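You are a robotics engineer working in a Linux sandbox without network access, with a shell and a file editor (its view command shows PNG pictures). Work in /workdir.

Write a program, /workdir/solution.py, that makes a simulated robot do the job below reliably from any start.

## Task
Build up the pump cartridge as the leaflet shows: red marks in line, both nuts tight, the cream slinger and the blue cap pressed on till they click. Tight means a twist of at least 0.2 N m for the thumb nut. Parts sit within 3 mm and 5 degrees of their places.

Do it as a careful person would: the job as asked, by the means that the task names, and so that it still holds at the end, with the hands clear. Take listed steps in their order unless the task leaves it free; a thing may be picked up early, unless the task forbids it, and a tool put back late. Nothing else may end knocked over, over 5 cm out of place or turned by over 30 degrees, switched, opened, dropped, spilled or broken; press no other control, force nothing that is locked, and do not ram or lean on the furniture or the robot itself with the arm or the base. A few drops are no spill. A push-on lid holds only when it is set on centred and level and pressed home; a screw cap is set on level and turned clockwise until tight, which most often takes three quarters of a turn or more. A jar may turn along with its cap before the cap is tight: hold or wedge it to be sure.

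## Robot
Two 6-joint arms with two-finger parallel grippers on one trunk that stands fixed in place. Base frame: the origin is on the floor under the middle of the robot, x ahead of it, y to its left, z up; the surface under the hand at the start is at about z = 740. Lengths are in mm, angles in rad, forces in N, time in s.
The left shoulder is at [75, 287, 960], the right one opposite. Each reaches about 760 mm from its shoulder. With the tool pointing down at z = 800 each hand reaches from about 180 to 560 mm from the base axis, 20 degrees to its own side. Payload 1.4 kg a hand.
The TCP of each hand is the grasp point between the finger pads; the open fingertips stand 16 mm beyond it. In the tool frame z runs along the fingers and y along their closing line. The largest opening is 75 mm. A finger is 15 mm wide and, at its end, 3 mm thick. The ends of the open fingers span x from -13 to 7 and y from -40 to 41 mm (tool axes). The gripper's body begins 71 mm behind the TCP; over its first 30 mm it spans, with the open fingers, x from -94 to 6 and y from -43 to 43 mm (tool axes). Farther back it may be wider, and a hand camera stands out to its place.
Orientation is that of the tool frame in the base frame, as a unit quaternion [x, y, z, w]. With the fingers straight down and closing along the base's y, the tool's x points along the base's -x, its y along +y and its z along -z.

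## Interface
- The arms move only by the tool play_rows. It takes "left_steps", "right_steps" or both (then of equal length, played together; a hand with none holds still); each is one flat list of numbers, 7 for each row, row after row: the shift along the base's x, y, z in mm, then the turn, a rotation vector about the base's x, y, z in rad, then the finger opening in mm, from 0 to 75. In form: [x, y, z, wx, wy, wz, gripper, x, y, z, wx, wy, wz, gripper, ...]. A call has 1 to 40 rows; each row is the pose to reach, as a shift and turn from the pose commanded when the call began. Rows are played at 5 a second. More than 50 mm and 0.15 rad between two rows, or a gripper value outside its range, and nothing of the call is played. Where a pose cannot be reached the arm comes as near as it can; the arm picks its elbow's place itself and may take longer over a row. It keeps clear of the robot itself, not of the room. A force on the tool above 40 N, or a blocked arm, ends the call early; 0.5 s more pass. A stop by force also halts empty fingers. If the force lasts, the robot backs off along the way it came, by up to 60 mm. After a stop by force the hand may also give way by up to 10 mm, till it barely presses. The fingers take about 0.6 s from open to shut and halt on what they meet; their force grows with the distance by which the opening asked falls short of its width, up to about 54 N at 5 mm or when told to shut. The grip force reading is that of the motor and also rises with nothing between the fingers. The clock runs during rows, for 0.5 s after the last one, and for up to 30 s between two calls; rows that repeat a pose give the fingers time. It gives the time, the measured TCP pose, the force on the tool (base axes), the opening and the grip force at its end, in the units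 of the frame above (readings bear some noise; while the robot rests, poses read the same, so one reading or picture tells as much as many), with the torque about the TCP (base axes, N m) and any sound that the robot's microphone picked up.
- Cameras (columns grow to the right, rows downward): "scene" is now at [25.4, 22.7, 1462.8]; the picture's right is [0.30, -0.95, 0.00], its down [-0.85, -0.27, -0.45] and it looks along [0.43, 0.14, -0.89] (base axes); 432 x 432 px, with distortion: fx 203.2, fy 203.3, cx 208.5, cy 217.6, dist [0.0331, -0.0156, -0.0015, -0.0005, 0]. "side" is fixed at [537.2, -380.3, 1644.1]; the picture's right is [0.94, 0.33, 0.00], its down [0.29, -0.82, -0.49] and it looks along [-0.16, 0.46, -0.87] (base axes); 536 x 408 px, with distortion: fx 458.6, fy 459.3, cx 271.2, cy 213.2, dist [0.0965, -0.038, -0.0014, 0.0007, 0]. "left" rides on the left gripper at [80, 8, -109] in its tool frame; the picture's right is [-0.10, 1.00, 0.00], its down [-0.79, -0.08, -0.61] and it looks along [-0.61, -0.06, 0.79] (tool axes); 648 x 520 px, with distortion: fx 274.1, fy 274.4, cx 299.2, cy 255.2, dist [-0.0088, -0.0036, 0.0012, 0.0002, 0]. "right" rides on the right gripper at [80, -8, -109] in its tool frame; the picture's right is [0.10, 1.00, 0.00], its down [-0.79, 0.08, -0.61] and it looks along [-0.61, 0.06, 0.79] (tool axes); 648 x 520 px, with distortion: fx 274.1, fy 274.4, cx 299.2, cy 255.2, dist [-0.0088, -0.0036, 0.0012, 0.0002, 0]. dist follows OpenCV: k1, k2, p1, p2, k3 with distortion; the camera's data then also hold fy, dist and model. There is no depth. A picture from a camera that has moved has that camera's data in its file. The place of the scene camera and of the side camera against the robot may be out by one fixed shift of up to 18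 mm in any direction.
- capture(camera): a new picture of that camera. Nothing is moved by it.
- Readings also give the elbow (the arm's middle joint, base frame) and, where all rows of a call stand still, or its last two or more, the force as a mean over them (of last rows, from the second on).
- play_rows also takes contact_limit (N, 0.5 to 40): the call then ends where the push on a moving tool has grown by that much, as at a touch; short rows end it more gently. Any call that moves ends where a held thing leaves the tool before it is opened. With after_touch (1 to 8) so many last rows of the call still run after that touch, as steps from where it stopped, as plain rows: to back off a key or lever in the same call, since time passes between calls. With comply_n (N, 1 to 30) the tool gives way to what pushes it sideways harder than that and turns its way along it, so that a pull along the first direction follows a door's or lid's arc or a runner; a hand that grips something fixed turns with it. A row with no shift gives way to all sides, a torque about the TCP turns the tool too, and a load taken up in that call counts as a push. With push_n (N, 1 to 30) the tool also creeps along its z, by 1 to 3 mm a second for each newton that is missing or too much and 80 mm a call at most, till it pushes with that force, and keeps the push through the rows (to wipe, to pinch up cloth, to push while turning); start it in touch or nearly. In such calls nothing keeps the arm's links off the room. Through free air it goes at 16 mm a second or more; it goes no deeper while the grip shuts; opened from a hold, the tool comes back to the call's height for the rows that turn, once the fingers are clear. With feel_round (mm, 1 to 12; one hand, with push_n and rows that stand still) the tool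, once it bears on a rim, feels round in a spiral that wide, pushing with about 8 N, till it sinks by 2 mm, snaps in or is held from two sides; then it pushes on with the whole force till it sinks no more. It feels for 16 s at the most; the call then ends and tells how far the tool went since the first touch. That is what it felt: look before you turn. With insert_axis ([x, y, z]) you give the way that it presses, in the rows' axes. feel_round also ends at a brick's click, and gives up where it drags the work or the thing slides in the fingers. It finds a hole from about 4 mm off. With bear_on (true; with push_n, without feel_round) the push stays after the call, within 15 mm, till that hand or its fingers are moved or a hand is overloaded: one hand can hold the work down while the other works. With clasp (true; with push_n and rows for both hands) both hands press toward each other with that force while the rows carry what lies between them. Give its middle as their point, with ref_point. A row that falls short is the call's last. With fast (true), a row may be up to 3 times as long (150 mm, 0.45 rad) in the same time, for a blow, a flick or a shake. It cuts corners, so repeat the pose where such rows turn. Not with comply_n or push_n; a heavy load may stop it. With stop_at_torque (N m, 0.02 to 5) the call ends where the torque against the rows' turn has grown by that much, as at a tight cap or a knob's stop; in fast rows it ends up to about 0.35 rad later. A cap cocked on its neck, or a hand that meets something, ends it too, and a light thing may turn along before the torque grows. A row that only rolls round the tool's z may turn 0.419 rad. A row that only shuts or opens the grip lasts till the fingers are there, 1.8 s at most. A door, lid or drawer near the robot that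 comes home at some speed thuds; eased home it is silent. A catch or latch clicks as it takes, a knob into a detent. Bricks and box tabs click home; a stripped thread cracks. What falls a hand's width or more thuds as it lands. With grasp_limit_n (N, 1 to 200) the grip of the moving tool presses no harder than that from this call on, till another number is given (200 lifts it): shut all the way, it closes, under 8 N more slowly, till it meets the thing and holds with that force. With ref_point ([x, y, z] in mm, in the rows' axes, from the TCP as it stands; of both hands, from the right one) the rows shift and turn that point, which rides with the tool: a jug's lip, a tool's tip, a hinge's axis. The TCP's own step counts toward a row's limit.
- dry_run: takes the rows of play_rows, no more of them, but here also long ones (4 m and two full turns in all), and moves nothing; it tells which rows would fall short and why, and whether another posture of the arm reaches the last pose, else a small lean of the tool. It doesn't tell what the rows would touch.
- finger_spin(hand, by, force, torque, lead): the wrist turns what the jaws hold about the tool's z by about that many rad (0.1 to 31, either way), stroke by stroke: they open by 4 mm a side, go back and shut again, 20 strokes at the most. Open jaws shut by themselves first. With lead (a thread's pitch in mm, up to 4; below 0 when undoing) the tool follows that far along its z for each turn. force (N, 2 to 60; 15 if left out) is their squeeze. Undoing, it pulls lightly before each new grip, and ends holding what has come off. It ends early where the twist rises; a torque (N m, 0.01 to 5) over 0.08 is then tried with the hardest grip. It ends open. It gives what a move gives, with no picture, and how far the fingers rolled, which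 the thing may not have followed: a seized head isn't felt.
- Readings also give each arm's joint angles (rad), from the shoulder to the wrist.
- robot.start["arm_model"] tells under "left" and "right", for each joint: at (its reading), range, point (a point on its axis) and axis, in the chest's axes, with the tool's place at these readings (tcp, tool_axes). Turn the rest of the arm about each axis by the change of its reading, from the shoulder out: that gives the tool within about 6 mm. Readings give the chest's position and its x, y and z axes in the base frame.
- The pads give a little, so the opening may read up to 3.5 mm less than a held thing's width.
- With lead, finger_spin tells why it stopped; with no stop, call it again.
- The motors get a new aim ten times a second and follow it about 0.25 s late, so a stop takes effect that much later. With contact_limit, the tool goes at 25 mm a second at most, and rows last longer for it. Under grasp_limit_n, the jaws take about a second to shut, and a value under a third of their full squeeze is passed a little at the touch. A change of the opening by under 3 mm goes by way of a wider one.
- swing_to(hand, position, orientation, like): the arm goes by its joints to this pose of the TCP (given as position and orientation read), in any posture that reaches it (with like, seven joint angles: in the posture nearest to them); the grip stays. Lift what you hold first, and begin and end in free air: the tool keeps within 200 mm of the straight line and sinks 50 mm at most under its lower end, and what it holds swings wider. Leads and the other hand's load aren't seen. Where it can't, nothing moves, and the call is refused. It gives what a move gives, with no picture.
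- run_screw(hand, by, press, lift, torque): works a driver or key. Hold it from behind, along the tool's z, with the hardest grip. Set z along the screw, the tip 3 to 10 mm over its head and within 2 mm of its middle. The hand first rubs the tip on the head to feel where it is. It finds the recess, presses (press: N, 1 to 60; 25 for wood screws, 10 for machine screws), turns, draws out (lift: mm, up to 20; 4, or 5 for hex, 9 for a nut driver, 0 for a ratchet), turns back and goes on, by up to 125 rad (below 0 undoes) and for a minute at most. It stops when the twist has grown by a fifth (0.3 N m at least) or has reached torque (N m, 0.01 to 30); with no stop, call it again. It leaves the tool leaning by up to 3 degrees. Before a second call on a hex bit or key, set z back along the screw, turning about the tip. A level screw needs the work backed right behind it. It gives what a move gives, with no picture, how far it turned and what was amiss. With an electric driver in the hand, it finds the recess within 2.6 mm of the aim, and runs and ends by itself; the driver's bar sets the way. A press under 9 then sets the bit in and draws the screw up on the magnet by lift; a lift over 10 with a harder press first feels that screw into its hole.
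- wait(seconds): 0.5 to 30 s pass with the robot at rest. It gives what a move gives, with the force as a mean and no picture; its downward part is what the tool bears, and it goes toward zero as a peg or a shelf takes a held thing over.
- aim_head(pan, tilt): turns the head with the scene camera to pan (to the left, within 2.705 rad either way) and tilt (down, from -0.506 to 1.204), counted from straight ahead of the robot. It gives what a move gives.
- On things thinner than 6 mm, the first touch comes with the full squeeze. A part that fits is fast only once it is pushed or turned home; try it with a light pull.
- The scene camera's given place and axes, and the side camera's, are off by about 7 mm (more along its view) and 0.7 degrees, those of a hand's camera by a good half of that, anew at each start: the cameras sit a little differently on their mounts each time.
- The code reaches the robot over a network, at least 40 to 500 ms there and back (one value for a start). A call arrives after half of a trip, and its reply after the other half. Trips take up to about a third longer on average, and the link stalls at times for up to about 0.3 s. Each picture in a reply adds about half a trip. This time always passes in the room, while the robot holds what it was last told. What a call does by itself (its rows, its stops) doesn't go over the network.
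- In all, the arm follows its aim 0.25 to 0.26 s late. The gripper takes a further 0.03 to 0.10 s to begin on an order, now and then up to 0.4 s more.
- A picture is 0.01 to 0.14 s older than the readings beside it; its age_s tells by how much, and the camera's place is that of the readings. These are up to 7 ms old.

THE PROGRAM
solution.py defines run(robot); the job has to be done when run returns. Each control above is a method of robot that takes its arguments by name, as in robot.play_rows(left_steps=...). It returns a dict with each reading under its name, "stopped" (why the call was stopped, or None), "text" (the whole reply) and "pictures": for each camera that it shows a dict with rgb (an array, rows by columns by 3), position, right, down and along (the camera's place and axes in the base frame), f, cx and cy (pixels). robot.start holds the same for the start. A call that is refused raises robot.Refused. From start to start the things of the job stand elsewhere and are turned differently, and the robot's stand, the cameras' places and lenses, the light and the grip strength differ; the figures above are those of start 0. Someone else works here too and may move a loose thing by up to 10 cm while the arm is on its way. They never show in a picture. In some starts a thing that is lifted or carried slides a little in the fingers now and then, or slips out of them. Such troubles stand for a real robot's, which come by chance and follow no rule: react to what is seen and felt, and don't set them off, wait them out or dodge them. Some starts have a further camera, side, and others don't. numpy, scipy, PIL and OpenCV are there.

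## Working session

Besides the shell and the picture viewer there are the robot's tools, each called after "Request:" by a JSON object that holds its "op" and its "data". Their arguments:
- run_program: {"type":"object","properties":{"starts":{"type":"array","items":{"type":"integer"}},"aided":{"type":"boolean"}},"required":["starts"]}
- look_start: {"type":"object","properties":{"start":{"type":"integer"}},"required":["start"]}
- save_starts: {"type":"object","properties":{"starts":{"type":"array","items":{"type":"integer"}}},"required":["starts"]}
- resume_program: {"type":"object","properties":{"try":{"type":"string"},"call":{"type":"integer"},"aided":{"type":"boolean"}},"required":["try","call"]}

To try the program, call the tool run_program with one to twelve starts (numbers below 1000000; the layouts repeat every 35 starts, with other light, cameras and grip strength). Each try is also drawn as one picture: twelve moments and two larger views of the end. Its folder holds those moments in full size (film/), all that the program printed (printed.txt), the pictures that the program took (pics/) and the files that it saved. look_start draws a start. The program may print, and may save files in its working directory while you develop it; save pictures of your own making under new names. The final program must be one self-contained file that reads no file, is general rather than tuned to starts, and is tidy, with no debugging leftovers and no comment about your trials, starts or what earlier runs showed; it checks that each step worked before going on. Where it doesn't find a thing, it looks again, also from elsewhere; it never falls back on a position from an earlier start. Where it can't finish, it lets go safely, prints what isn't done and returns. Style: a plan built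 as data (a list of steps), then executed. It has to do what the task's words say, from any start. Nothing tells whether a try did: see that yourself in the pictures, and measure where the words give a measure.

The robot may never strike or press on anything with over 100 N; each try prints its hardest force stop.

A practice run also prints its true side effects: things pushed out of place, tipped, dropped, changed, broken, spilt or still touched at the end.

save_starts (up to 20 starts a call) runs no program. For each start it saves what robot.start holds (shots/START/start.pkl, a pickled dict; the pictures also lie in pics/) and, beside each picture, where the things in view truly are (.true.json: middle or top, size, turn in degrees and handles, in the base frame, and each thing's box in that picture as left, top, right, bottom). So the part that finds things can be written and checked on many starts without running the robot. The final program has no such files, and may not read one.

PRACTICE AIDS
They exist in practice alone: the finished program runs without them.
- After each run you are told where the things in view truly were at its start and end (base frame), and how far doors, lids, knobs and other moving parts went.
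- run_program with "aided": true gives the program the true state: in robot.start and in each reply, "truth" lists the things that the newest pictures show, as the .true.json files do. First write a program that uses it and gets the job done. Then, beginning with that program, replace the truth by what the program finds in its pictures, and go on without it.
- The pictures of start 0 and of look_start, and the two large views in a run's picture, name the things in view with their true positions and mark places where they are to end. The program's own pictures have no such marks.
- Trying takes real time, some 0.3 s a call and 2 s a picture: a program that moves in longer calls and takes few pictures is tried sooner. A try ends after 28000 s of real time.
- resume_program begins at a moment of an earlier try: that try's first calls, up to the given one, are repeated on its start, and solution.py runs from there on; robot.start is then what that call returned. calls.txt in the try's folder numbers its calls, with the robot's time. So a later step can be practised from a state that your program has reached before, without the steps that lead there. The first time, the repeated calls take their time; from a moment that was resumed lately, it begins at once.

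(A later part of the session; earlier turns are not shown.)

```bash
cd /workdir; cat src/h_hands.py src/i_grips.py
```

```text
# ---------------------------------------------------------------- moving the arms

STIFFNESS = np.array([80.0, 80, 80, 12, 10, 10])  # N m for each rad that a joint is held off its aim
FRICTION = np.array([4, 9, -13, 9, 5, 6]) * 1e-3  # how far an aim may lead its joint before that moves
SHAKE = np.outer(np.r_[np.linspace(2.6, 0.9, 10) * (-1) ** np.arange(10), 0, 0], FRICTION)


class Trouble(Exception):
    """Something did not go as planned."""


class Stopped(Trouble):
    """A move ended early."""


class Hand(Arm):
    """An arm that can be moved. `goal` is the posture it was last sent to."""

    def __init__(self, world, name):
        super().__init__(world, name)
        self.goal, self.command, self.asked, self.width = self.q, pose(), WIDEST, 0.0
        self.bias, self.push, self.way_back, self.firm = np.zeros(6), np.zeros(6), [], True

    def read(self, reply):
        """Take in a reply. The tool's pose is given more finely than the joints, so it sharpens them."""
        q = np.delete(reply[self.name + "_joint angles"], 2)
        T = self.chain.forward(q)
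        R = Rotation.from_quat(reply[self.name + "_orientation"]).as_matrix()
        weights = np.repeat([1 / 0.08, 1 / 0.0008], 3)
        rest = np.r_[reply[self.name + "_position"] - T[:3, 3], rotvec(R @ T[:3, :3].T)] * weights
        J = self.chain.jacobian(q) * weights[:, None]
        self.moved(q + np.linalg.solve(J.T @ J + np.eye(6) / 0.0005 ** 2, J.T @ rest), reply[self.name + "_opening"])
        self.force, self.torque = (np.array(reply[self.name + key]) for key in ("_force", "_wrist_torque"))

    def stay(self):
        """Take the pose that the arm has come to as the commanded one."""
        self.goal, self.command = self.q, self.chain.forward(self.q)
        self.bias, self.push = np.zeros(6), np.zeros(6)

    def aim(self, q):
        """The pose that the soft joints must be told so that they come to q, bear their load and push as wanted."""
        load = self.chain.weight(q, self.held) - self.chain.weight(q)
        push = np.einsum("...i,...ij->...j", self.push * np.repeat([1e-3, 1], 3), self.chain.jacobian(q))
        T = self.chain.forward(np.clip(q + (push - load) / STIFFNESS, *(Chain.RANGE + (0.01, -0.01)).T))
        return pose(T[..., :3, 3] + self.bias[:3], rot(self.bias[3:]) @ T[..., :3, :3])

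    def play(self, postures, opening=None, **options):
        """Go through the postures, one row each (more where a step is long)."""
        world, postures = self.world, np.array(postures)
        if np.isnan(postures).any():
            raise Trouble(f"the {self.name} arm does not reach that far")
        self.asked = self.asked if opening is None else float(np.clip(opening, 0, WIDEST))
        poses = []
        for A, B in pairwise([self.command, *self.aim(postures)]):
            d = untwist(inv(A) @ B) / (3 if options.get("fast") else 1)
            count = 1 + int(max(norm(d[:3]) / 48, norm(d[3:]) / 0.146))
            poses += list(between(A, B, np.arange(1, count + 1) / count))
        for first in range(0, len(poses), 40):
            some, C = poses[first:first + 40], self.command
            rows = [(*(T[:3, 3] - C[:3, 3]), *rotvec(T[:3, :3] @ C[:3, :3].T), self.asked) for T in some]
            reply = world.robot.play_rows(**{self.name + "_steps": np.ravel(rows).tolist()}, **options)
            for arm in world.arms:
                arm.read(reply)
            self.command = some[-1]
            world.listen(reply)
            if reply["stopped"] or "out of reach" in reply["text"]:
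                if not reply["stopped"]:
                    way = np.vstack([self.goal, postures])
                    self.way_back = way[norm(way - self.q, axis=1).argmin()::-1][:4]
                for arm in world.arms:
                    arm.stay()
                raise Stopped(reply["stopped"] or f"the {self.name} arm fell short")
        self.goal = postures[-1]

    def paced(self, waypoints, pace):
        """Rows along a path of postures, at most `pace` mm apart, easing in and out."""
        dense = np.vstack([np.linspace(a, b, 16) for a, b in pairwise(waypoints)])
        T = self.chain.forward(dense)
        steps = np.maximum(norm(np.diff(T[:, :3, 3], axis=0), axis=1) / pace,
                           norm(rotvec((inv(T[:-1]) @ T[1:])[:, :3, :3]), axis=1) / 0.14)
        way = np.r_[0, np.cumsum(steps + 1e-9)]
        k = np.arange(int(way[-1]) + 3)
        ease = np.cumsum(np.minimum.reduce([(k + 1) / 2, (len(k) - k) / 3, np.ones(len(k))]))
        return np.transpose([np.interp(ease / ease[-1] * way[-1], way, joint) for joint in dense.T])

    def straight(self, *poses, pace=25.0):
        """Rows that take the tool along straight lines through the poses."""
        corners = [self.forward(self.goal), *poses]
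        q = self.inverse(np.concatenate([between(A, B, np.linspace(0, 1, 7)) for A, B in pairwise(corners)]))
        if self.chain.room(q).min() < -0.02:
            raise Trouble(f"the {self.name} arm cannot go straight there")
        other = self.world.other(self)
        for posture in (rest_posture(other), RAISED_POSTURE):
            if not other.held and mutual_gap(self, q, other, other.goal, False).min() < -5:
                other.withdraw(posture)
        return self.paced(q, pace)

    def line(self, *poses, pace=25.0, opening=None):
        self.play(self.straight(*poses, pace=pace), opening)

    def shake(self, rows, opening=None):
        """Play rows, then shake the joints free of their friction."""
        self.play([*rows, *(rows[-1] + SHAKE)], opening)

    def settle(self, rows, opening=None):
        """Play and shake in free air, and note how far from their aim the joints come to rest."""
        self.shake(rows, opening)
        J = self.chain.jacobian(self.q)
        off, usual = J @ (self.goal - self.q), np.repeat([1.2, 0.006], 3)
        self.bias = self.bias + np.clip(off - 0.75 * np.clip(off, -usual, usual), -4 * usual, 4 * usual)

    def way_to(self, q, opening=None):
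        """Rows through free air to a posture. The other arm makes way if it has to."""
        other = self.world.other(self)
        for posture in [other.goal] + [rest_posture(other), RAISED_POSTURE] * (not other.held):
            if mutual_gap(self, q, other, posture, not other.held) > (-5 if other.held else 5):
                other.withdraw(posture)
                path = route(self, self.goal, q, max(self.opening, opening or 0))
                if path is not None:
                    return self.paced(path, 36 if self.held else 46)
        raise Trouble(f"the {self.name} arm has no free way")

    def travel(self, q, opening=None):
        self.play([*self.way_to(q, opening), q], opening)

    def withdraw(self, q=None):
        """Go to a posture of rest."""
        q = rest_posture(self) if q is None else q
        if norm(q - self.goal) > 0.1:
            path = route(self, self.goal, q, self.opening)
            if path is None and q is RAISED_POSTURE:
                raise Trouble(f"the {self.name} arm is hemmed in")
            self.withdraw(RAISED_POSTURE) if path is None else self.play(self.paced(path, 46))

    def back_off(self):
        """Leave a tight place, straight up or backwards, whichever way has more room."""
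        self.goal, self.push, way_back, self.way_back = self.q, np.zeros(6), self.way_back, []
        if len(way_back):
            self.play(way_back)
        world, T = self.world, self.T
        if free_gap(self, self.q, self.opening) > 15:
            return
        over_stand = world.things and norm(world.stand.centre - T[:3, 3]) < 110
        ends = [raised(T, max(CLEAR_HEIGHT + 20 - T[2, 3], 20) if over_stand else 40)]
        ends += [T @ pose(-back * Z) for back in ((20,) if self.held else (50,))]
        ends = [end for end in ends if self.chain.room(self.inverse(end)) > 0][:1 if self.held else 2]
        bodies = [*world.bodies(self.held), world.other(self).body]
        if ends:
            self.line(max(ends, key=lambda end: hand_gap(between(T, end, np.linspace(0.1, 1, 8)), self.opening,
                                                         self.opening, bodies).sum()), pace=8)

    def make_room(self, point):
        """Withdraw if the empty hand is near a place where the other one is to work."""
        if not self.held and norm(self.T[:3, 3] - point) < 230:
            self.withdraw()

    def grip(self, opening):
        """Move the fingers alone, and give them time."""
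        self.play([self.goal] * 4, opening)

    def look(self):
        reply = self.world.robot.capture(camera=self.name)
        self.world.listen(reply)
        picture = Picture(reply["pictures"][self.name])
        picture.arm, picture.postures = self, [(arm.q, arm.opening) for arm in self.world.arms]
        self.world.place(picture, self)
        return picture

    def look_at(self, points, elevation, **wishes):
        """Go where the camera sees the points, and take a picture; None where there is no such place."""
        for q in viewpoints(self, points, elevation, **wishes)[:4]:
            path = route(self, self.goal, q, self.opening)
            if path is not None:
                self.play([*self.paced(path, 46), q, q])
                return self.look()
        return None


# ---------------------------------------------------------------- choosing grips

STANDOFF = 45.0
LEAST_GAP = 1.0
LEANS = np.r_[angles(48), -np.array([41, 48, 49.5, 51, 54, 55.5, 57.5]) * DEG]  # finest for the farthest reach


@dataclass
class Grips:
    """Ways to hold a thing: the tool's poses in the thing's frame, with the width (0: not known), opening and cost."""

    G: np.ndarray
    width: np.ndarray
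    opening: np.ndarray
    cost: np.ndarray

    def __getitem__(self, k):
        return Grips(self.G[k], self.width[k], self.opening[k], self.cost[k])

    def best(self, count=1):
        order = np.argsort(self.cost)[:count]
        return self[order[np.isfinite(self.cost[order])]]

    def turned(self, kind):
        """The same grips on each side of the thing that is alike."""
        count = len(kind.symmetries)
        return Grips((kind.symmetries[:, None] @ self.G).reshape(-1, 4, 4),
                     *(np.tile(values, count) for values in (self.width, self.opening, self.cost)))

    def __len__(self):
        return len(self.cost)


def pad_depth(points):
    """How far points in the tool's frame lie inside the fingers' outline, seen along the closing line."""
    x, z = points[..., 0], points[..., 2]
    return np.minimum.reduce([TIP - z, 7 - x, 0.76 * (x - np.interp(z, CUTS[0], CUTS[1]))])


@lru_cache(None)
def grips_of(kind):
    """Each pinch at each lean. It costs more where the pads only just reach the part or clear the rest of it."""
    found = []
    for across, width, middle, cost in kind.pinches:
        along = X if across[2] else -Z
        square = pose(middle, np.c_[np.cross(across, along), across, along])
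        G = (square @ turn(Z, angles(2))[:, None] @ turn(Y, LEANS) @ pose(-PAD)).reshape(-1, 4, 4)
        points = apply(inv(G), kind.shape.cloud)
        shut, clear, wide = (hand_distance(points, width + least, width + most).min(1)
                             for least, most in ((0, 6), (6, 7), (0, 16)))
        depth = np.where(np.abs(points[..., 1]) > width / 2 - 1, pad_depth(points), 0).max(1)
        opening = np.minimum(width + np.where(wide > -0.5, 16, 7), WIDEST)
        costs = cost + 1.5 * np.maximum(2.4 - clear, 0) + np.maximum(3.5 - depth, 0)
        found += [(G[k], width, opening[k], costs[k]) for k in np.flatnonzero(shut > -0.5)]
    return Grips(*(np.array(column, float) for column in zip(*found))).turned(kind)


def posture_cost(arm, poses, opening):
    """How awkward it is for the arm to go through each set of poses (endless where it can't)."""
    cost, far_links = np.zeros(len(opening)), link_balls(arm.world.other(arm), RAISED_POSTURE)
    for T in poses:
        some = np.flatnonzero(np.isfinite(cost))
        q = arm.inverse(T[some])
        room = arm.chain.room(q)
        able = room > 0.03
        cost[some[~able]] = np.inf
        some, q = some[able], q[able]
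        gap = np.minimum(arm_gap(arm, q, opening[some]), ball_gap(hand_balls(arm, q, 40), far_links) - 45)
        awkward = 3 * np.maximum(0.25 - room[able], 0) + np.where(gap > 0, np.maximum(10 - gap, 0) / 20, np.inf)
        cost[some] = np.maximum(cost[some], awkward)
    return cost


def gap_cost(gap, least=LEAST_GAP):
    return np.where(gap > least, 0.1 * np.maximum(4.5 - gap, 0) ** 2, np.inf)


def miss_cost(world, tools):
    """The cost of gripping much as the fingers did when they missed."""
    scale = np.array([0.5, 0.5, 0.5, 25])
    return sum(2 * np.exp(-(((tools - T) / scale) ** 2).sum((1, 2))) for T in world.misses)


def picking(arm, thing, T):
    """The grips of a thing that lies at T, at what they cost this arm."""
    grips, bodies = grips_of(thing.kind), arm.world.obstacles(thing)
    tools = T @ grips.G
    back, opening = tools @ pose(-STANDOFF * Z), grips.opening.copy()
    lean = np.pi - tilt_of(tools)
    cost = grips.cost + np.where(lean < 1.3, 0.3 * lean, np.inf)
    some = np.flatnonzero(np.isfinite(cost))
    cost[some] += posture_cost(arm, [tools[some], back[some], raised(tools[some], 30)], opening[some])
    some = np.flatnonzero(np.isfinite(cost))
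    some = some[hand_gap(back[some], opening[some], opening[some], bodies) > 4]
    gap = np.zeros(len(cost))
    gap[some] = hand_gap(tools[some], grips.width[some], opening[some], bodies)
    tight = some[gap[some] < LEAST_GAP]
    opening[tight], cost[tight] = grips.width[tight] + 7, cost[tight] + 0.6
    gap[tight] = hand_gap(tools[tight], grips.width[tight], opening[tight], bodies)
    return Grips(grips.G, grips.width, opening, cost + gap_cost(gap) + miss_cost(arm.world, tools))


def hold_cost(kind, G, opening):
    """How poorly fingers that close from this opening at each of these poses would hold a part."""
    points, normals = kind.shape.skin
    local = apply(inv(G), points).astype(np.float32)
    y, depth = local[..., 1], pad_depth(local)
    cost = gap_cost(hand_distance(local, opening[:, None], opening[:, None]).min(1) + 1)
    for margin in (0, 2, 4):
        between_pads, touches = (depth > margin) & (np.abs(y) < opening[:, None] / 2), []
        for side in (1, -1):
            out = np.where(between_pads, side * y, -99)
            share = np.exp(2.5 * (out - out.max(1, keepdims=True)))
            share /= share.sum(1, keepdims=True)
            on_flat = np.clip(((share * depth).sum(1, keepdims=True) - margin - 1) / 2, 0, 1)
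            touches.append((share @ points, unit((1 - on_flat) * (share @ normals) + on_flat * side * G[:, :3, 1])))
        (one, facing), (other, opposite) = touches
        line = unit(one - other + 1e-3)
        wedge, skewed = norm(facing + opposite, axis=1), norm(line - (facing - opposite) / 2, axis=1)
        swing = kind.mass * norm(np.cross(kind.shape.centre - one, line), axis=1) / 25
        cost += np.where(between_pads.any(1), np.minimum(3 * wedge ** 2 + 2 * skewed ** 2 + swing ** 2, 3), 3)
    return cost


def improvised(arm, thing):
    """Grips of any slant for a part that lies too far off or too hemmed in for the usual ones, bred from random ones."""
    points, normals = thing.shape.skin
    outward, count = thing.centre - arm.chain.points[0], 30000
    traits = RANDOM.uniform((-0.9, 0, -1.2, 0, 0, 0, 12), (0.9, 1.15, 1.2, 0, 0, 0, WIDEST), (count, 7))
    traits[:, 6] = np.minimum(traits[:, 6], 2 * thing.shape.radius + 12)
    bodies, kept, costs = arm.world.obstacles(thing), traits[:0], np.zeros(0)

    def tools(traits):
        yaw, lean, roll = traits[:, :3].T
        return (pose(traits[:, 3:6]) @ turn(Z, np.arctan2(outward[1], outward[0]) + yaw) @ turn(Y, -lean) @ DOWN
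                @ turn(Z, roll) @ pose(-PAD))

    touched, across = RANDOM.integers(len(points), size=count), tools(traits)[:, :3, 1]
    facing = (normals[touched] @ thing.T[:3, :3].T * across).sum(1)
    traits[:, 3:6] = apply(thing.T, points[touched]) - (np.sign(facing) * (traits[:, 6] / 2 - 5))[:, None] * across
    traits = traits[np.abs(facing) > 0.7]
    for stray in np.linspace(1.8, 0.3, 14):
        traits = traits[np.isfinite(posture_cost(arm, [tools(traits)], traits[:, 6]))][:3000]
        traits = traits[hand_gap(tools(traits), traits[:, 6], traits[:, 6], [thing.body], 1) > 0][:500]
        T, opening = tools(traits), traits[:, 6]
        gap = hand_gap(T, opening - 12, opening, bodies)
        cost = np.minimum(gap_cost(gap), 3 + np.abs(gap - LEAST_GAP) / 2) + hold_cost(thing.kind, inv(thing.T) @ T, opening)
        cost += posture_cost(arm, [T, T @ pose(-STANDOFF * Z), raised(T, 30)], opening) + miss_cost(arm.world, T)
        order = np.argsort(np.r_[costs, cost])[:25]
        kept, costs = np.r_[kept, traits][order], np.r_[costs, cost][order]
        traits = np.repeat(kept, 16, 0)
        traits = traits + stray * RANDOM.normal(0, (0.07, 0.04, 0.09, 2, 2, 1.2, 2), traits.shape)
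        traits[:, 6] = np.clip(traits[:, 6], 12, WIDEST)
    return Grips(inv(thing.T) @ tools(kept), np.zeros(len(kept)), kept[:, 6], np.where(costs < 9, costs, np.inf))


def placing(arm, grips, thing, seat, lowest, highest, lean_cost=1.0, least=0.0):
    """The grips at what they cost this arm for lowering a thing from one height over its seat to another."""
    tools, opening = seat @ grips.G, np.minimum(grips.width + 5, WIDEST)
    lean = np.pi - tilt_of(tools)
    cost = grips.cost + np.where(lean < 1.6, lean_cost * lean * (1 + lean), np.inf)
    some = np.flatnonzero(np.isfinite(cost))
    cost[some] += posture_cost(arm, [raised(tools[some], h) for h in (lowest, highest)], opening[some])
    gap, bodies = np.where(np.isfinite(cost), 5.0, least), arm.world.obstacles(thing)
    for height in lowest + np.array([0, 7, 15, 28, 45]):
        some = np.flatnonzero(gap > least)
        gap[some] = np.minimum(gap[some], hand_gap(raised(tools[some], height), grips.width[some], opening[some], bodies))
    return Grips(grips.G, grips.width, grips.opening, cost + gap_cost(gap, least))


def on_any_side(grips, kind):
    """The cost of each grip when the thing may be put down with any of its like sides forward."""
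    count = len(kind.symmetries)
    return np.tile(grips.cost.reshape(count, -1).min(0), count)


@dataclass
class Meeting:
    """Where one hand passes a thing to the other: the giver's posture and the taker's grip."""

    cost: float
    q: np.ndarray = None
    grip: Grips = None


def meeting(giver, held, wanted, count=2500):
    """The best way to pass a thing from the giver's grip into one of the wanted grips of the other hand."""
    taker = giver.world.other(giver)
    tools, opening = inv(held.G) @ wanted.G, np.minimum(wanted.width + 12, wanted.opening)
    bulk = HAND_BALLS[HAND_BALLS[:, 2] < -30]
    own = spread(bulk, held.width + 12), bulk[:, 3]
    some = np.flatnonzero(np.isfinite(wanted.cost))
    some = some[ball_gap((apply(tools[some], spread(bulk, opening[some])), bulk[:, 3]), own) > 5]
    some = some[np.argsort(wanted.cost[some] + tools[some, 2, 2])][:400]
    fingers = [(gripper(round(width)), pose()) for width in (held.width, min(held.width + 8, WIDEST))]
    gap = np.minimum.reduce([hand_gap(pose(ahead * Z) @ tools[some] @ pose(-back * Z), wanted.width[some], opening[some],
                                      fingers, floor=-np.inf) for ahead, back in ((0, 0), (10, 0), (0, 10))])
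    cost = wanted.cost[some] + 2 * gap_cost(gap - 0.5)
    keep = np.argsort(cost)[:min(60, np.isfinite(cost).sum())]
    if len(keep) == 0:
        return Meeting(np.inf)
    pick = RANDOM.choice(keep, count)
    some, cost = some[pick], cost[pick]
    side = giver.chain.side
    yaw, pitch, spin = RANDOM.uniform((-110, -10, -180), (10, 100, 180), (count, 3)).T * DEG
    place = RANDOM.uniform((330, -110, 830), (480, 110, 990), (count, 3))
    T = pose(place) @ turn(Z, side * yaw) @ turn(Y, -pitch) @ DOWN @ turn(Z, spin)
    pairs = [(T, T @ tools[some]), (T @ pose(-STANDOFF * Z), T @ tools[some] @ pose(-STANDOFF * Z))]
    cost = cost + (place[:, 2] - 830) / 150
    for one, other in pairs:
        able = np.flatnonzero(np.isfinite(cost))
        q, p = giver.inverse(one[able]), taker.inverse(other[able])
        room = np.minimum(giver.chain.room(q), taker.chain.room(p))
        cost[able] += np.where(room > 0.06, 2 * np.maximum(0.3 - room, 0), np.inf)
        able, q, p = able[room > 0.06], q[room > 0.06], p[room > 0.06]
        gaps = [mutual_gap(giver, q, taker, p, False)]
        for arm, posture in ((giver, q), (taker, p)):
            gaps += [arm_gap(arm, posture, 40), body_gap(hand_balls(arm, posture, 40), arm.world.obstacles()) - 25]
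        cost[able[np.minimum.reduce(gaps) < 5]] = np.inf
    k = cost.argmin()
    grip = Grips(wanted.G[some[k]], wanted.width[some[k]], opening[some[k]], cost[k])
    return Meeting(cost[k], giver.inverse(T[k]), grip)


def stroke(arm, nut):
    """The longest clockwise turn that the arm can give a nut in one grip: its worth, that grip and the angle."""
    grips = placing(arm, grips_of(NUT), nut, nut.T, 0, 30, 3)
    cost = np.where(grips.width > 20, grips.cost, np.inf).reshape(ROUND, -1)
    q = arm.inverse(nut.T @ grips.G).reshape(ROUND, -1, 6)
    worst, best = cost, (-np.inf, None, 0)
    step_cost = np.where(norm(q - np.roll(q, 1, 0), axis=2) < 0.7, np.roll(cost, 1, 0), np.inf)
    for count in range(1, 13):
        worst = np.maximum(worst, np.roll(step_cost, count - 1, 0))
        best = max(best, (3 * np.log(count) - worst.min(), grips[worst.argmin()], angles(ROUND)[count]),
                   key=lambda option: option[0])
    return best
```

```bash
cd /workdir; cat src/j_survey.py src/k_handle.py
```

```text
# ---------------------------------------------------------------- taking stock of the bench

# Where the cameras go for a view of the whole bench: x, y, z, and the tool's yaw and pitch in degrees.
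OUTLOOKS = {"left": [(260, 200, 1000, -60, 5), (230, 60, 1020, -25, -5), (330, 20, 1010, -15, 15),
                     (400, 150, 1010, -10, 15), (420, 330, 1010, 0, 15), (390, 480, 1010, 10, 15),
                     (335, 590, 1010, 32, 14), (230, 500, 1030, 10, -5), (220, 290, 1030, 0, -10)],
            "right": [(220, -290, 1030, 0, -10), (420, -290, 1010, 0, 15), (400, -150, 1010, 10, 15),
                      (330, -20, 1010, 15, 15), (230, -60, 1020, 25, -5), (260, -200, 1000, 60, 5)]}
LOOSE_PARTS = [PLATES, ROTORS, [NUT, NUT, BUSH], [SLINGER], [CAP], [VALVE], [SHORT_VANE] * 2,
               [LONG_VANE] * 2, [WASHER] * 2, [PIN] * 2]


def sweep(world):
    """Pictures of the whole bench from both hands."""
    pictures = []
    for arm in world.arms:
        world.other(arm).withdraw()
        for x, y, z, yaw, pitch in OUTLOOKS[arm.name] * (arm.held is None):
            T = flat(x, y, z, yaw * DEG) @ turn(Y, -pitch * DEG) @ DOWN @ pose(-arm.chain.mount[:3, 3])
            arm.travel(arm.chain.inverse(T), 2)
            pictures.append(arm.look())
            sight_fixtures(world, pictures[-1], np.array([x + 120, y, TABLE]))
    world.right.withdraw()
    return pictures


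def calibrate(world, pictures):
    """Learn the arms' errors afresh from the fingertips and the fixtures that the pictures show."""
    now = [(arm.q, arm.opening) for arm in world.arms]
    world.P[:] = 0
    world.P[:len(world.doubt), :len(world.doubt)] = world.doubt
    for thing in world.things:
        thing.reset(flat(*thing.T[:2, 3], TABLE, yaw_of(thing.T)), scatter((10, 10, 0.1), (0.02, 0.02, 2)))
    if world.things:
        pictures = sorted(pictures, key=lambda picture: picture.distance(world.stand.centre))
    for k, picture in enumerate(pictures):
        for arm, posture in zip(world.arms, picture.postures):
            arm.moved(*posture)
        arm = picture.arm
        arm.slacken(0)
        if sum(earlier.arm is arm for earlier in pictures[:k]) < 3:
            world.sight(picture, arm, arm, Fingertips(arm.opening))
        for thing in world.things:
            world.sight(picture, arm, thing, thing.shape, 0.45 if thing.kind is STAND else 0.3)
    for arm, posture in zip(world.arms, now):
        arm.moved(*posture)


def find_fixture(world, kind, pictures, area):
    """The pictures don't agree yet, so the stand is sought in single ones."""
    best = Finding()
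    known = [thing.body for thing in world.things if thing.kind.colour is not WOOD]
    for spot in islice(spots(kind, pictures, known, area), 4):
        singles = [[view.picture] for view in best_views(pictures, spot[:3, 3], 100, [], 3)]
        for some in singles if kind is STAND else [pictures]:
            best = max(best, identify([kind], spot, some, world.bodies(), 15), key=lambda finding: finding.merit)
            if best.merit > (0.62 if kind is STAND else 0.4):
                return best
    return best


def by_nearness(world, point):
    """The arms that hold nothing, the one nearer to the point first."""
    return sorted((arm for arm in world.arms if not arm.held), key=lambda arm: norm(arm.chain.points[0] - point))


def sight_fixtures(world, picture, point):
    for thing in world.things:
        if thing.kind in (STAND, PARTS_TRAY, PLATE_TRAY) and norm(thing.centre - point) < thing.shape.radius + 70:
            world.sight(picture, picture.arm, thing, thing.shape)


def close_looks(world, point, diameter, elevations=(75, 40, 40)):
    """Pictures of a place from near by and from several sides."""
    pictures = []
    for arm in by_nearness(world, point):
        world.other(arm).make_room(point)
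        for elevation in elevations[len(pictures):]:
            picture = arm.look_at(ring(point, diameter + 15), elevation, floor=TABLE + 75,
                                  taken=[taken.T[:3, 3] for taken in pictures])
            if picture:
                sight_fixtures(world, picture, point)
                pictures.append(picture)
        if len(pictures) == len(elevations):
            break
    return pictures


def work_area(world):
    """The cells of the grid that lie on the bench, in an arm's reach and not under the leaflet."""
    leaflet, = world.all(LEAFLET)
    x, y, _ = np.moveaxis(apply(inv(leaflet.T), GRID), -1, 0)
    beside = (x < -leaflet.kind.size[0] / 2 - 10) | (np.abs(y) > leaflet.kind.size[1] / 2 + 15)
    return world.bench & beside & np.any([within(arm.chain.points[0], 770) for arm in world.arms], axis=0)


def find_loose(world, kinds, pictures, area=True, least=0.18):
    """Add those of some kinds of one colour that the world model lacks and the pictures show."""
    missing = list(kinds)
    for thing in world.things:
        if thing.kind in missing:
            missing.remove(thing.kind)
    known = [thing.body for thing in world.things if thing.kind.colour is not WOOD]
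    doubtful = []

    def accept(finding):
        gap = gap_below(finding.kind.shape, finding.T, world.bodies())
        if finding.kind in missing and gap > -4:
            missing.remove(finding.kind)
            world.add(finding.kind, raised(finding.T, -min(gap, 3)), scatter(3, 3)).proof = finding.proof

    for spot in islice(spots(kinds[0], pictures, known, work_area(world) & area), len(missing) + 3 if missing else 0):
        point, sought = spot[:3, 3], list(dict.fromkeys(missing))
        if any(thing.shape.hull.distance(apply(inv(thing.T), [point])) < 3 for thing in world.things if thing.kind in kinds):
            continue
        finding = identify(sought, spot, pictures, world.bodies())
        if finding.merit < 0.45 or tilt_of(finding.T) > 0.1:
            close = close_looks(world, point, kinds[0].size[0])
            for spot in islice(spots(kinds[0], close, known, work_area(world) & within(point, 50)), 1 if close else 0):
                closer = identify(sought, spot, close, world.bodies(), 8)
                finding = closer if closer.merit > min(finding.merit, 0.6) - 0.2 else finding
        if finding.merit > 0.35:
            accept(finding)
        elif finding.merit > least:
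            doubtful.append(finding)
        if not missing:
            return
    for finding in sorted(doubtful, key=lambda finding: -finding.merit):
        accept(finding)


def find_fixtures(world, pictures):
    world.things.clear()
    calibrate(world, pictures)
    for kind in FIXTURES:
        area = bench_outline(pictures)
        for thing in world.things:
            area &= norm(GRID - thing.centre, axis=2) > 150
        finding = find_fixture(world, kind, pictures, area)
        if finding.merit < 0.25:
            raise Trouble(f"the {kind.name} is not to be seen")
        world.add(kind, finding.T, scatter(2, 2))
        if kind in (STAND, FIXTURES[-1]):
            calibrate(world, pictures)
    stand = world.stand
    either_way = [(STAND, T) for T in stand.T @ turn(Z, angles(2))]
    if recognise(either_way, scatter(1, 0.5), pictures, []).T[:3, 0] @ stand.T[:3, 0] < 0:
        stand.reframe(turn(Z, np.pi))
    world.bench = bench_outline(pictures)
    outline = GRID[world.bench > 0][:, :2].astype(np.float32)
    square = turn(Z, wrap(cv2.minAreaRect(outline)[2] * DEG, np.pi / 2))
    world.wall = square @ pose((0, (outline @ square[:2, 1]).min() + 5, 0))


def find_nested(world, kind, pictures):
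    """Add the parts of a kind that stand in the parts tray's holders, looking closely where the pictures don't do."""
    def recognised(pictures):
        return recognise([(kind, tray.T @ nest)], scatter((1.5, 1.5, 0.5), 1), pictures, world.bodies(), False)

    tray, = world.all(PARTS_TRAY)
    for nest in NESTS.get(kind, ()):
        point = apply(tray.T @ nest, kind.shape.centre)
        if len(world.all(kind)) < 2 and all(norm(thing.centre - point) > 20 for thing in world.all(kind)):
            finding = recognised(pictures)
            if finding.merit < 0.25:
                finding = recognised(close_looks(world, point, 20, (45, 45)))
            if finding.merit > 0.25:
                world.add(kind, finding.T, scatter(2, 2))


def find_parts(world, pictures):
    for kind in NESTS:
        find_nested(world, kind, pictures)
    for kinds in LOOSE_PARTS:
        find_loose(world, kinds, pictures)


def within(point, radius):
    return norm(GRID[..., :2] - point[:2], axis=2) < radius


def seek_stand(world):
    """Find the stand again after it has moved a little."""
    stand = world.stand
    pictures = close_looks(world, stand.T[:3, 3], 240, (70, 50))
    for spot in islice(spots(STAND, pictures, [], within(stand.centre, 140)), 1 if pictures else 0):
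        finding = identify([STAND], spot, pictures, [], 10)
        if finding.merit > 0.3:
            yaw = yaw_of(stand.T) + wrap(yaw_of(finding.T) - yaw_of(stand.T), np.pi)
            stand.reset(flat(*finding.T[:2, 3], TABLE, yaw), scatter((3, 3, 0.1), (0.02, 0.02, 1.5)))
            world.sight(pictures[-1], pictures[-1].arm, stand, stand.shape)


def seek(world, kind, point):
    """Look for a part round the place where it was last, in ever wider circles."""
    kinds, = [kinds for kinds in LOOSE_PARTS if kind in kinds]
    point, count = np.r_[point[:2], TABLE + 15], len(world.all(kind))
    find_nested(world, kind, [])
    for diameter in kind.size[0] + np.array([60, 220]):
        pictures = len(world.all(kind)) == count and close_looks(world, point, diameter, (75, 50, 50))
        if pictures:
            find_loose(world, kinds, pictures, within(point, diameter / 2 + 20), 0.3)


# ---------------------------------------------------------------- taking, passing on and putting down

def held_grip(arm):
    """The grip that the arm has on what it holds."""
    return Grips(inv(arm.held.local)[None], *np.array([[arm.width], [arm.width], [0.0 if arm.firm else np.inf]]))


def sighted(world, picture, thing):
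    least = 0.18 if thing.kind.colour is BROWN else 0.38 if thing.kind in PLATES else 0.28
    return picture is not None and world.sight(picture, picture.arm, thing, thing.shape, least).quality >= least


def tell_way_round(world, thing):
    """Look at a part's sign till it is plain which way round the part lies."""
    (_, face, flip), eyes = SIGNS[thing.kind], []
    for elevation, arm in product((45, 30), by_nearness(world, thing.centre)):
        if abs(thing.proof) < 20:
            world.other(arm).make_room(thing.centre)
            picture = arm.look_at(ring(thing.centre, 60), elevation, taken=eyes, along=thing.T[:3, :3] @ face)
            if sighted(world, picture, thing):
                eyes.append(picture.T[:3, 3])
                thing.proof += way_round(thing.kind, thing.T, [picture], world.bodies(thing))
    if thing.proof < 0:
        thing.reframe(flip)
        thing.proof *= -1


def may_have_slid(thing, shift, angle):
    """Allow for a held thing having slid along the pads and swung between them."""
    thing.loosen(scatter((shift, 0.15, shift), (0.7, angle, 0.7), inv(thing.local) @ pose(PAD)))


def sight_held(arm, picture):
    """Find the held thing in the fingers, where it may have slid a little, or more if the picture says so."""
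    world, thing = arm.world, arm.held
    may_have_slid(thing, 1.2, 4)
    plain, doubt = world.sight(picture, picture.arm, thing, thing.shape, np.inf).quality, world.P.copy()
    may_have_slid(thing, 4, 12)
    if world.sight(picture, picture.arm, thing, thing.shape, np.inf).quality < plain + 0.12:
        world.P = doubt
    return sighted(world, picture, thing)


def reach_for(arm, thing, grip):
    """Bring the open fingers round a thing, looking at it twice on the way."""
    world = arm.world

    def tool(back):
        return thing.T @ grip.G @ pose(-back * Z)

    arm.settle(arm.way_to(arm.inverse(tool(STANDOFF)), grip.opening), grip.opening)
    standing = thing.parent is None and abs(thing.T[2, 2]) > 0.995
    if thing.parent is None:
        thing.loosen(scatter(2.5, 3, pose(thing.shape.centre)))
    if standing and thing.kind not in (STAND, *NESTS):
        foot = apply(thing.T, thing.shape.corners)[:, 2].min()
        world.rest(thing, thing.T[2, 3] - foot + (TABLE if foot < TABLE + 7.5 else TABLE + 15))
    for back in (18, 0):
        picture = arm.look()
        sight_fixtures(world, picture, thing.centre)
        if not sighted(world, picture, thing) and back:
            if thing.parent is None:
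                world.lose(thing)
            raise Trouble(f"the {thing.kind.name} is not where it was")
        arm.settle(arm.straight(tool(back + 16), tool(back), pace=12))


def close_on(arm, thing, grip):
    """Shut the fingers, make sure that the thing is between them, and reckon where it now sits."""
    before = inv(arm.T) @ thing.T
    arm.play([arm.goal] * 6, 0)
    width = arm.opening
    if not max(grip.width - 4, 1.2) < width < (grip.width + 2.5 if grip.width else grip.opening):
        arm.grip(grip.opening)
        if thing.parent is None:
            arm.world.lose(thing)
        raise Trouble(f"the fingers shut to {width} mm and missed the {thing.kind.name}")
    off = untwist(pose(-PAD) @ before @ grip.G @ pose(PAD)) * (1, 0, 1, 0, 1, 0)
    arm.held, arm.width, arm.firm = thing, grip.width or width + 1, grip.width > 0
    thing.reset(pose(PAD) @ twist(off) @ pose(-PAD) @ inv(grip.G), scatter(0.15, 0.5) if arm.firm else scatter(3, 8), arm)
    may_have_slid(thing, 0.7, 2)


def pick(arm, thing, grip):
    arm.world.other(arm).make_room(thing.centre)
    reach_for(arm, thing, grip)
    tool = arm.T
    try:
        close_on(arm, thing, grip)
        arm.line(raised(arm.forward(arm.goal), 30), pace=8)
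    except Trouble:
        arm.world.misses.append(tool)
        raise
    if not arm.firm:
        sight_held(arm, arm.look())


def let_go(arm, opening, parent=None):
    """Take the strain out of the arm and open the fingers."""
    thing, arm.held = arm.held, None
    thing.attach(parent)
    arm.push = np.zeros(6)
    arm.play([arm.q] * 2)
    arm.grip(opening)


def pass_on(giver, plan):
    """Hand the held thing to the other arm."""
    world, thing = giver.world, giver.held
    taker = world.other(giver)
    giver.settle(giver.way_to(plan.q))
    sight_held(giver, giver.look())
    reach_for(taker, thing, plan.grip)
    close_on(taker, thing, plan.grip)
    giver.held = None
    giver.grip(giver.width + 8)
    giver.line(giver.forward(giver.goal) @ pose(-STANDOFF * Z), pace=12)
    taker.line(taker.forward(taker.goal) @ pose(-STANDOFF / 2 * Z))


def on_bench(world, points):
    cells = np.round((points[..., :2] - GRID[0, 0, :2]) / CELL).astype(int).clip(0, np.array(GRID.shape[:2]) - 1)
    return world.bench[cells[..., 0], cells[..., 1]].all(-1)


def reach_of(arm, points):
    return norm((points - arm.chain.points[0])[..., :2], axis=-1)


def resting_places(arm, taker, keep_free=()):
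    """Poses of the tool that put the held thing on a free place in the taker's reach: upright, or else as it hangs."""
    world, thing = arm.world, arm.held
    shape, grip, (tray,) = thing.shape, held_grip(arm), world.all(PLATE_TRAY)
    places = RANDOM.uniform((180, -450, TABLE), (600, 620, TABLE), (5000, 3))
    on_tray = np.all(np.abs(apply(inv(tray.T), places)[:, :2]) < tray.kind.size[:2] / 2 - shape.radius - 8, axis=1)
    on_tray &= norm(places - apply(tray.T, TRAY_SLOT), axis=1) > 25
    gap = np.min([other.hull.distance(apply(inv(T), places + (8 + 15 * on_tray[:, None]) * Z))
                  + 99 * on_tray * (other is tray.shape) for other, T in [*world.obstacles(), *keep_free]], 0) - shape.radius
    places[:, 2] += 15 * on_tray
    worth = np.minimum(gap, 45) - sum(np.maximum(np.abs(reach_of(hand, places) - 340) - 80, 0) / 3 for hand in (arm, taker))
    worth[~on_bench(world, ring(places[:, None], 2 * shape.radius + 40)) | (gap < 3)] = -np.inf
    chosen = []
    while len(chosen) < 25 and np.isfinite(worth).any():
        chosen.append(pose(places[worth.argmax()]))
        worth[norm(places - chosen[-1][:3, 3], axis=1) < 40] = -np.inf
    for attitude in (pose(), pose(R=thing.T[:3, :3]), DOWN @ pose(R=thing.local[:3, :3]))[::2 if arm.firm else 1]:
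        lying = attitude @ pose(-shape.centre)
        lying = raised(lying, -apply(lying, shape.corners)[:, 2].min())
        ways = Grips(turn(Z, angles(24)) @ lying @ grip.G, *np.repeat([grip.width, grip.width, [0]], 24, axis=1))
        for place in chosen:
            yield from place @ RANDOM.permutation(placing(arm, ways, thing, place, 0, 60).best(24).G)[:4]


def set_down(arm, tool):
    """Put the held thing down. If it is not upright it may roll over, so it has to be looked for."""
    thing = arm.held
    arm.settle(arm.way_to(arm.inverse(raised(tool, 60))))
    arm.settle(arm.straight(raised(tool, 6)))
    arm.line(raised(tool, -4), pace=3)
    let_go(arm, arm.width + 14)
    arm.back_off()
    if tilt_of(thing.T) > 0.15 or not arm.firm:
        arm.world.lose(thing)


def plan_slide(world):
    """The shift that brings the stand into easy reach of the arms, and the parts that lie in its way."""
    stand, shifts = world.stand, np.array(list(product(range(-260, 1, 10), range(-150, 151, 10), [0])))
    nearer, farther = np.sort([reach_of(arm, stand.T[:3, 3] + shifts) for arm in world.arms], axis=0)
    cost = np.maximum(nearer - 425, 0) / 15 + np.maximum(farther - 480, 0) / 120 + norm(shifts, axis=1) / 250
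    cost += np.maximum(330 - stand.T[0, 3] - shifts[:, 0], 0) / 15
    touched = {}
    for thing in world.things[1:]:
        points, ways = apply(inv(stand.T) @ thing.T, thing.shape.cloud)[:, :2], (shifts @ stand.T[:3, :2])[:, None]
        gaps = np.array([(np.abs(points - share * ways) - STAND.size[:2] / 2).max(2).min(1) for share in np.arange(9) / 8])
        touched[thing] = gaps.min(0) < np.minimum(gaps[0] - 0.5, 22)
        cost[touched[thing]] += np.inf if thing.kind in FIXTURES else 1.5
    return shifts[cost.argmin()], [thing for thing in touched if touched[thing][cost.argmin()]]


def cheapest(options):
    """Of some entries that begin with a set of grips: the best grip of all, with the rest of its entry."""
    grips, *rest = min(options, key=lambda option: option[0].cost.min(initial=np.inf))
    if not len(grips.best()):
        raise Trouble("no hand can get at it")
    return grips.best()[0], *rest


def slide_stand(world, shift):
    """Slide the stand by its block or, a short way at a time as it may swing round, by a stud."""
    stand = world.stand
    options = [(picking(arm, stand, stand.T), arm) for arm in world.arms]
    for grips, arm in options:
        grips.cost += picking(arm, stand, shifted(stand.T, shift)).cost
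    grip, arm = cheapest(options)
    if grip.width < 10:
        shift = unit(shift) * min(norm(shift), 70)
    reach_for(arm, stand, grip)
    close_on(arm, stand, grip)
    try:
        arm.push = np.r_[12 * unit(shift), 0, 0, 0]
        arm.line(shifted(arm.forward(arm.goal), shift), pace=7)
    finally:
        let_go(arm, grip.opening)
        stand.reset(flat(*stand.T[:2, 3], TABLE, yaw_of(stand.T)), scatter((4, 4, 0.1), (0.02, 0.02, 4)))
        world.lose(stand)
    arm.line(arm.T @ pose(-STANDOFF * Z), pace=12)
```

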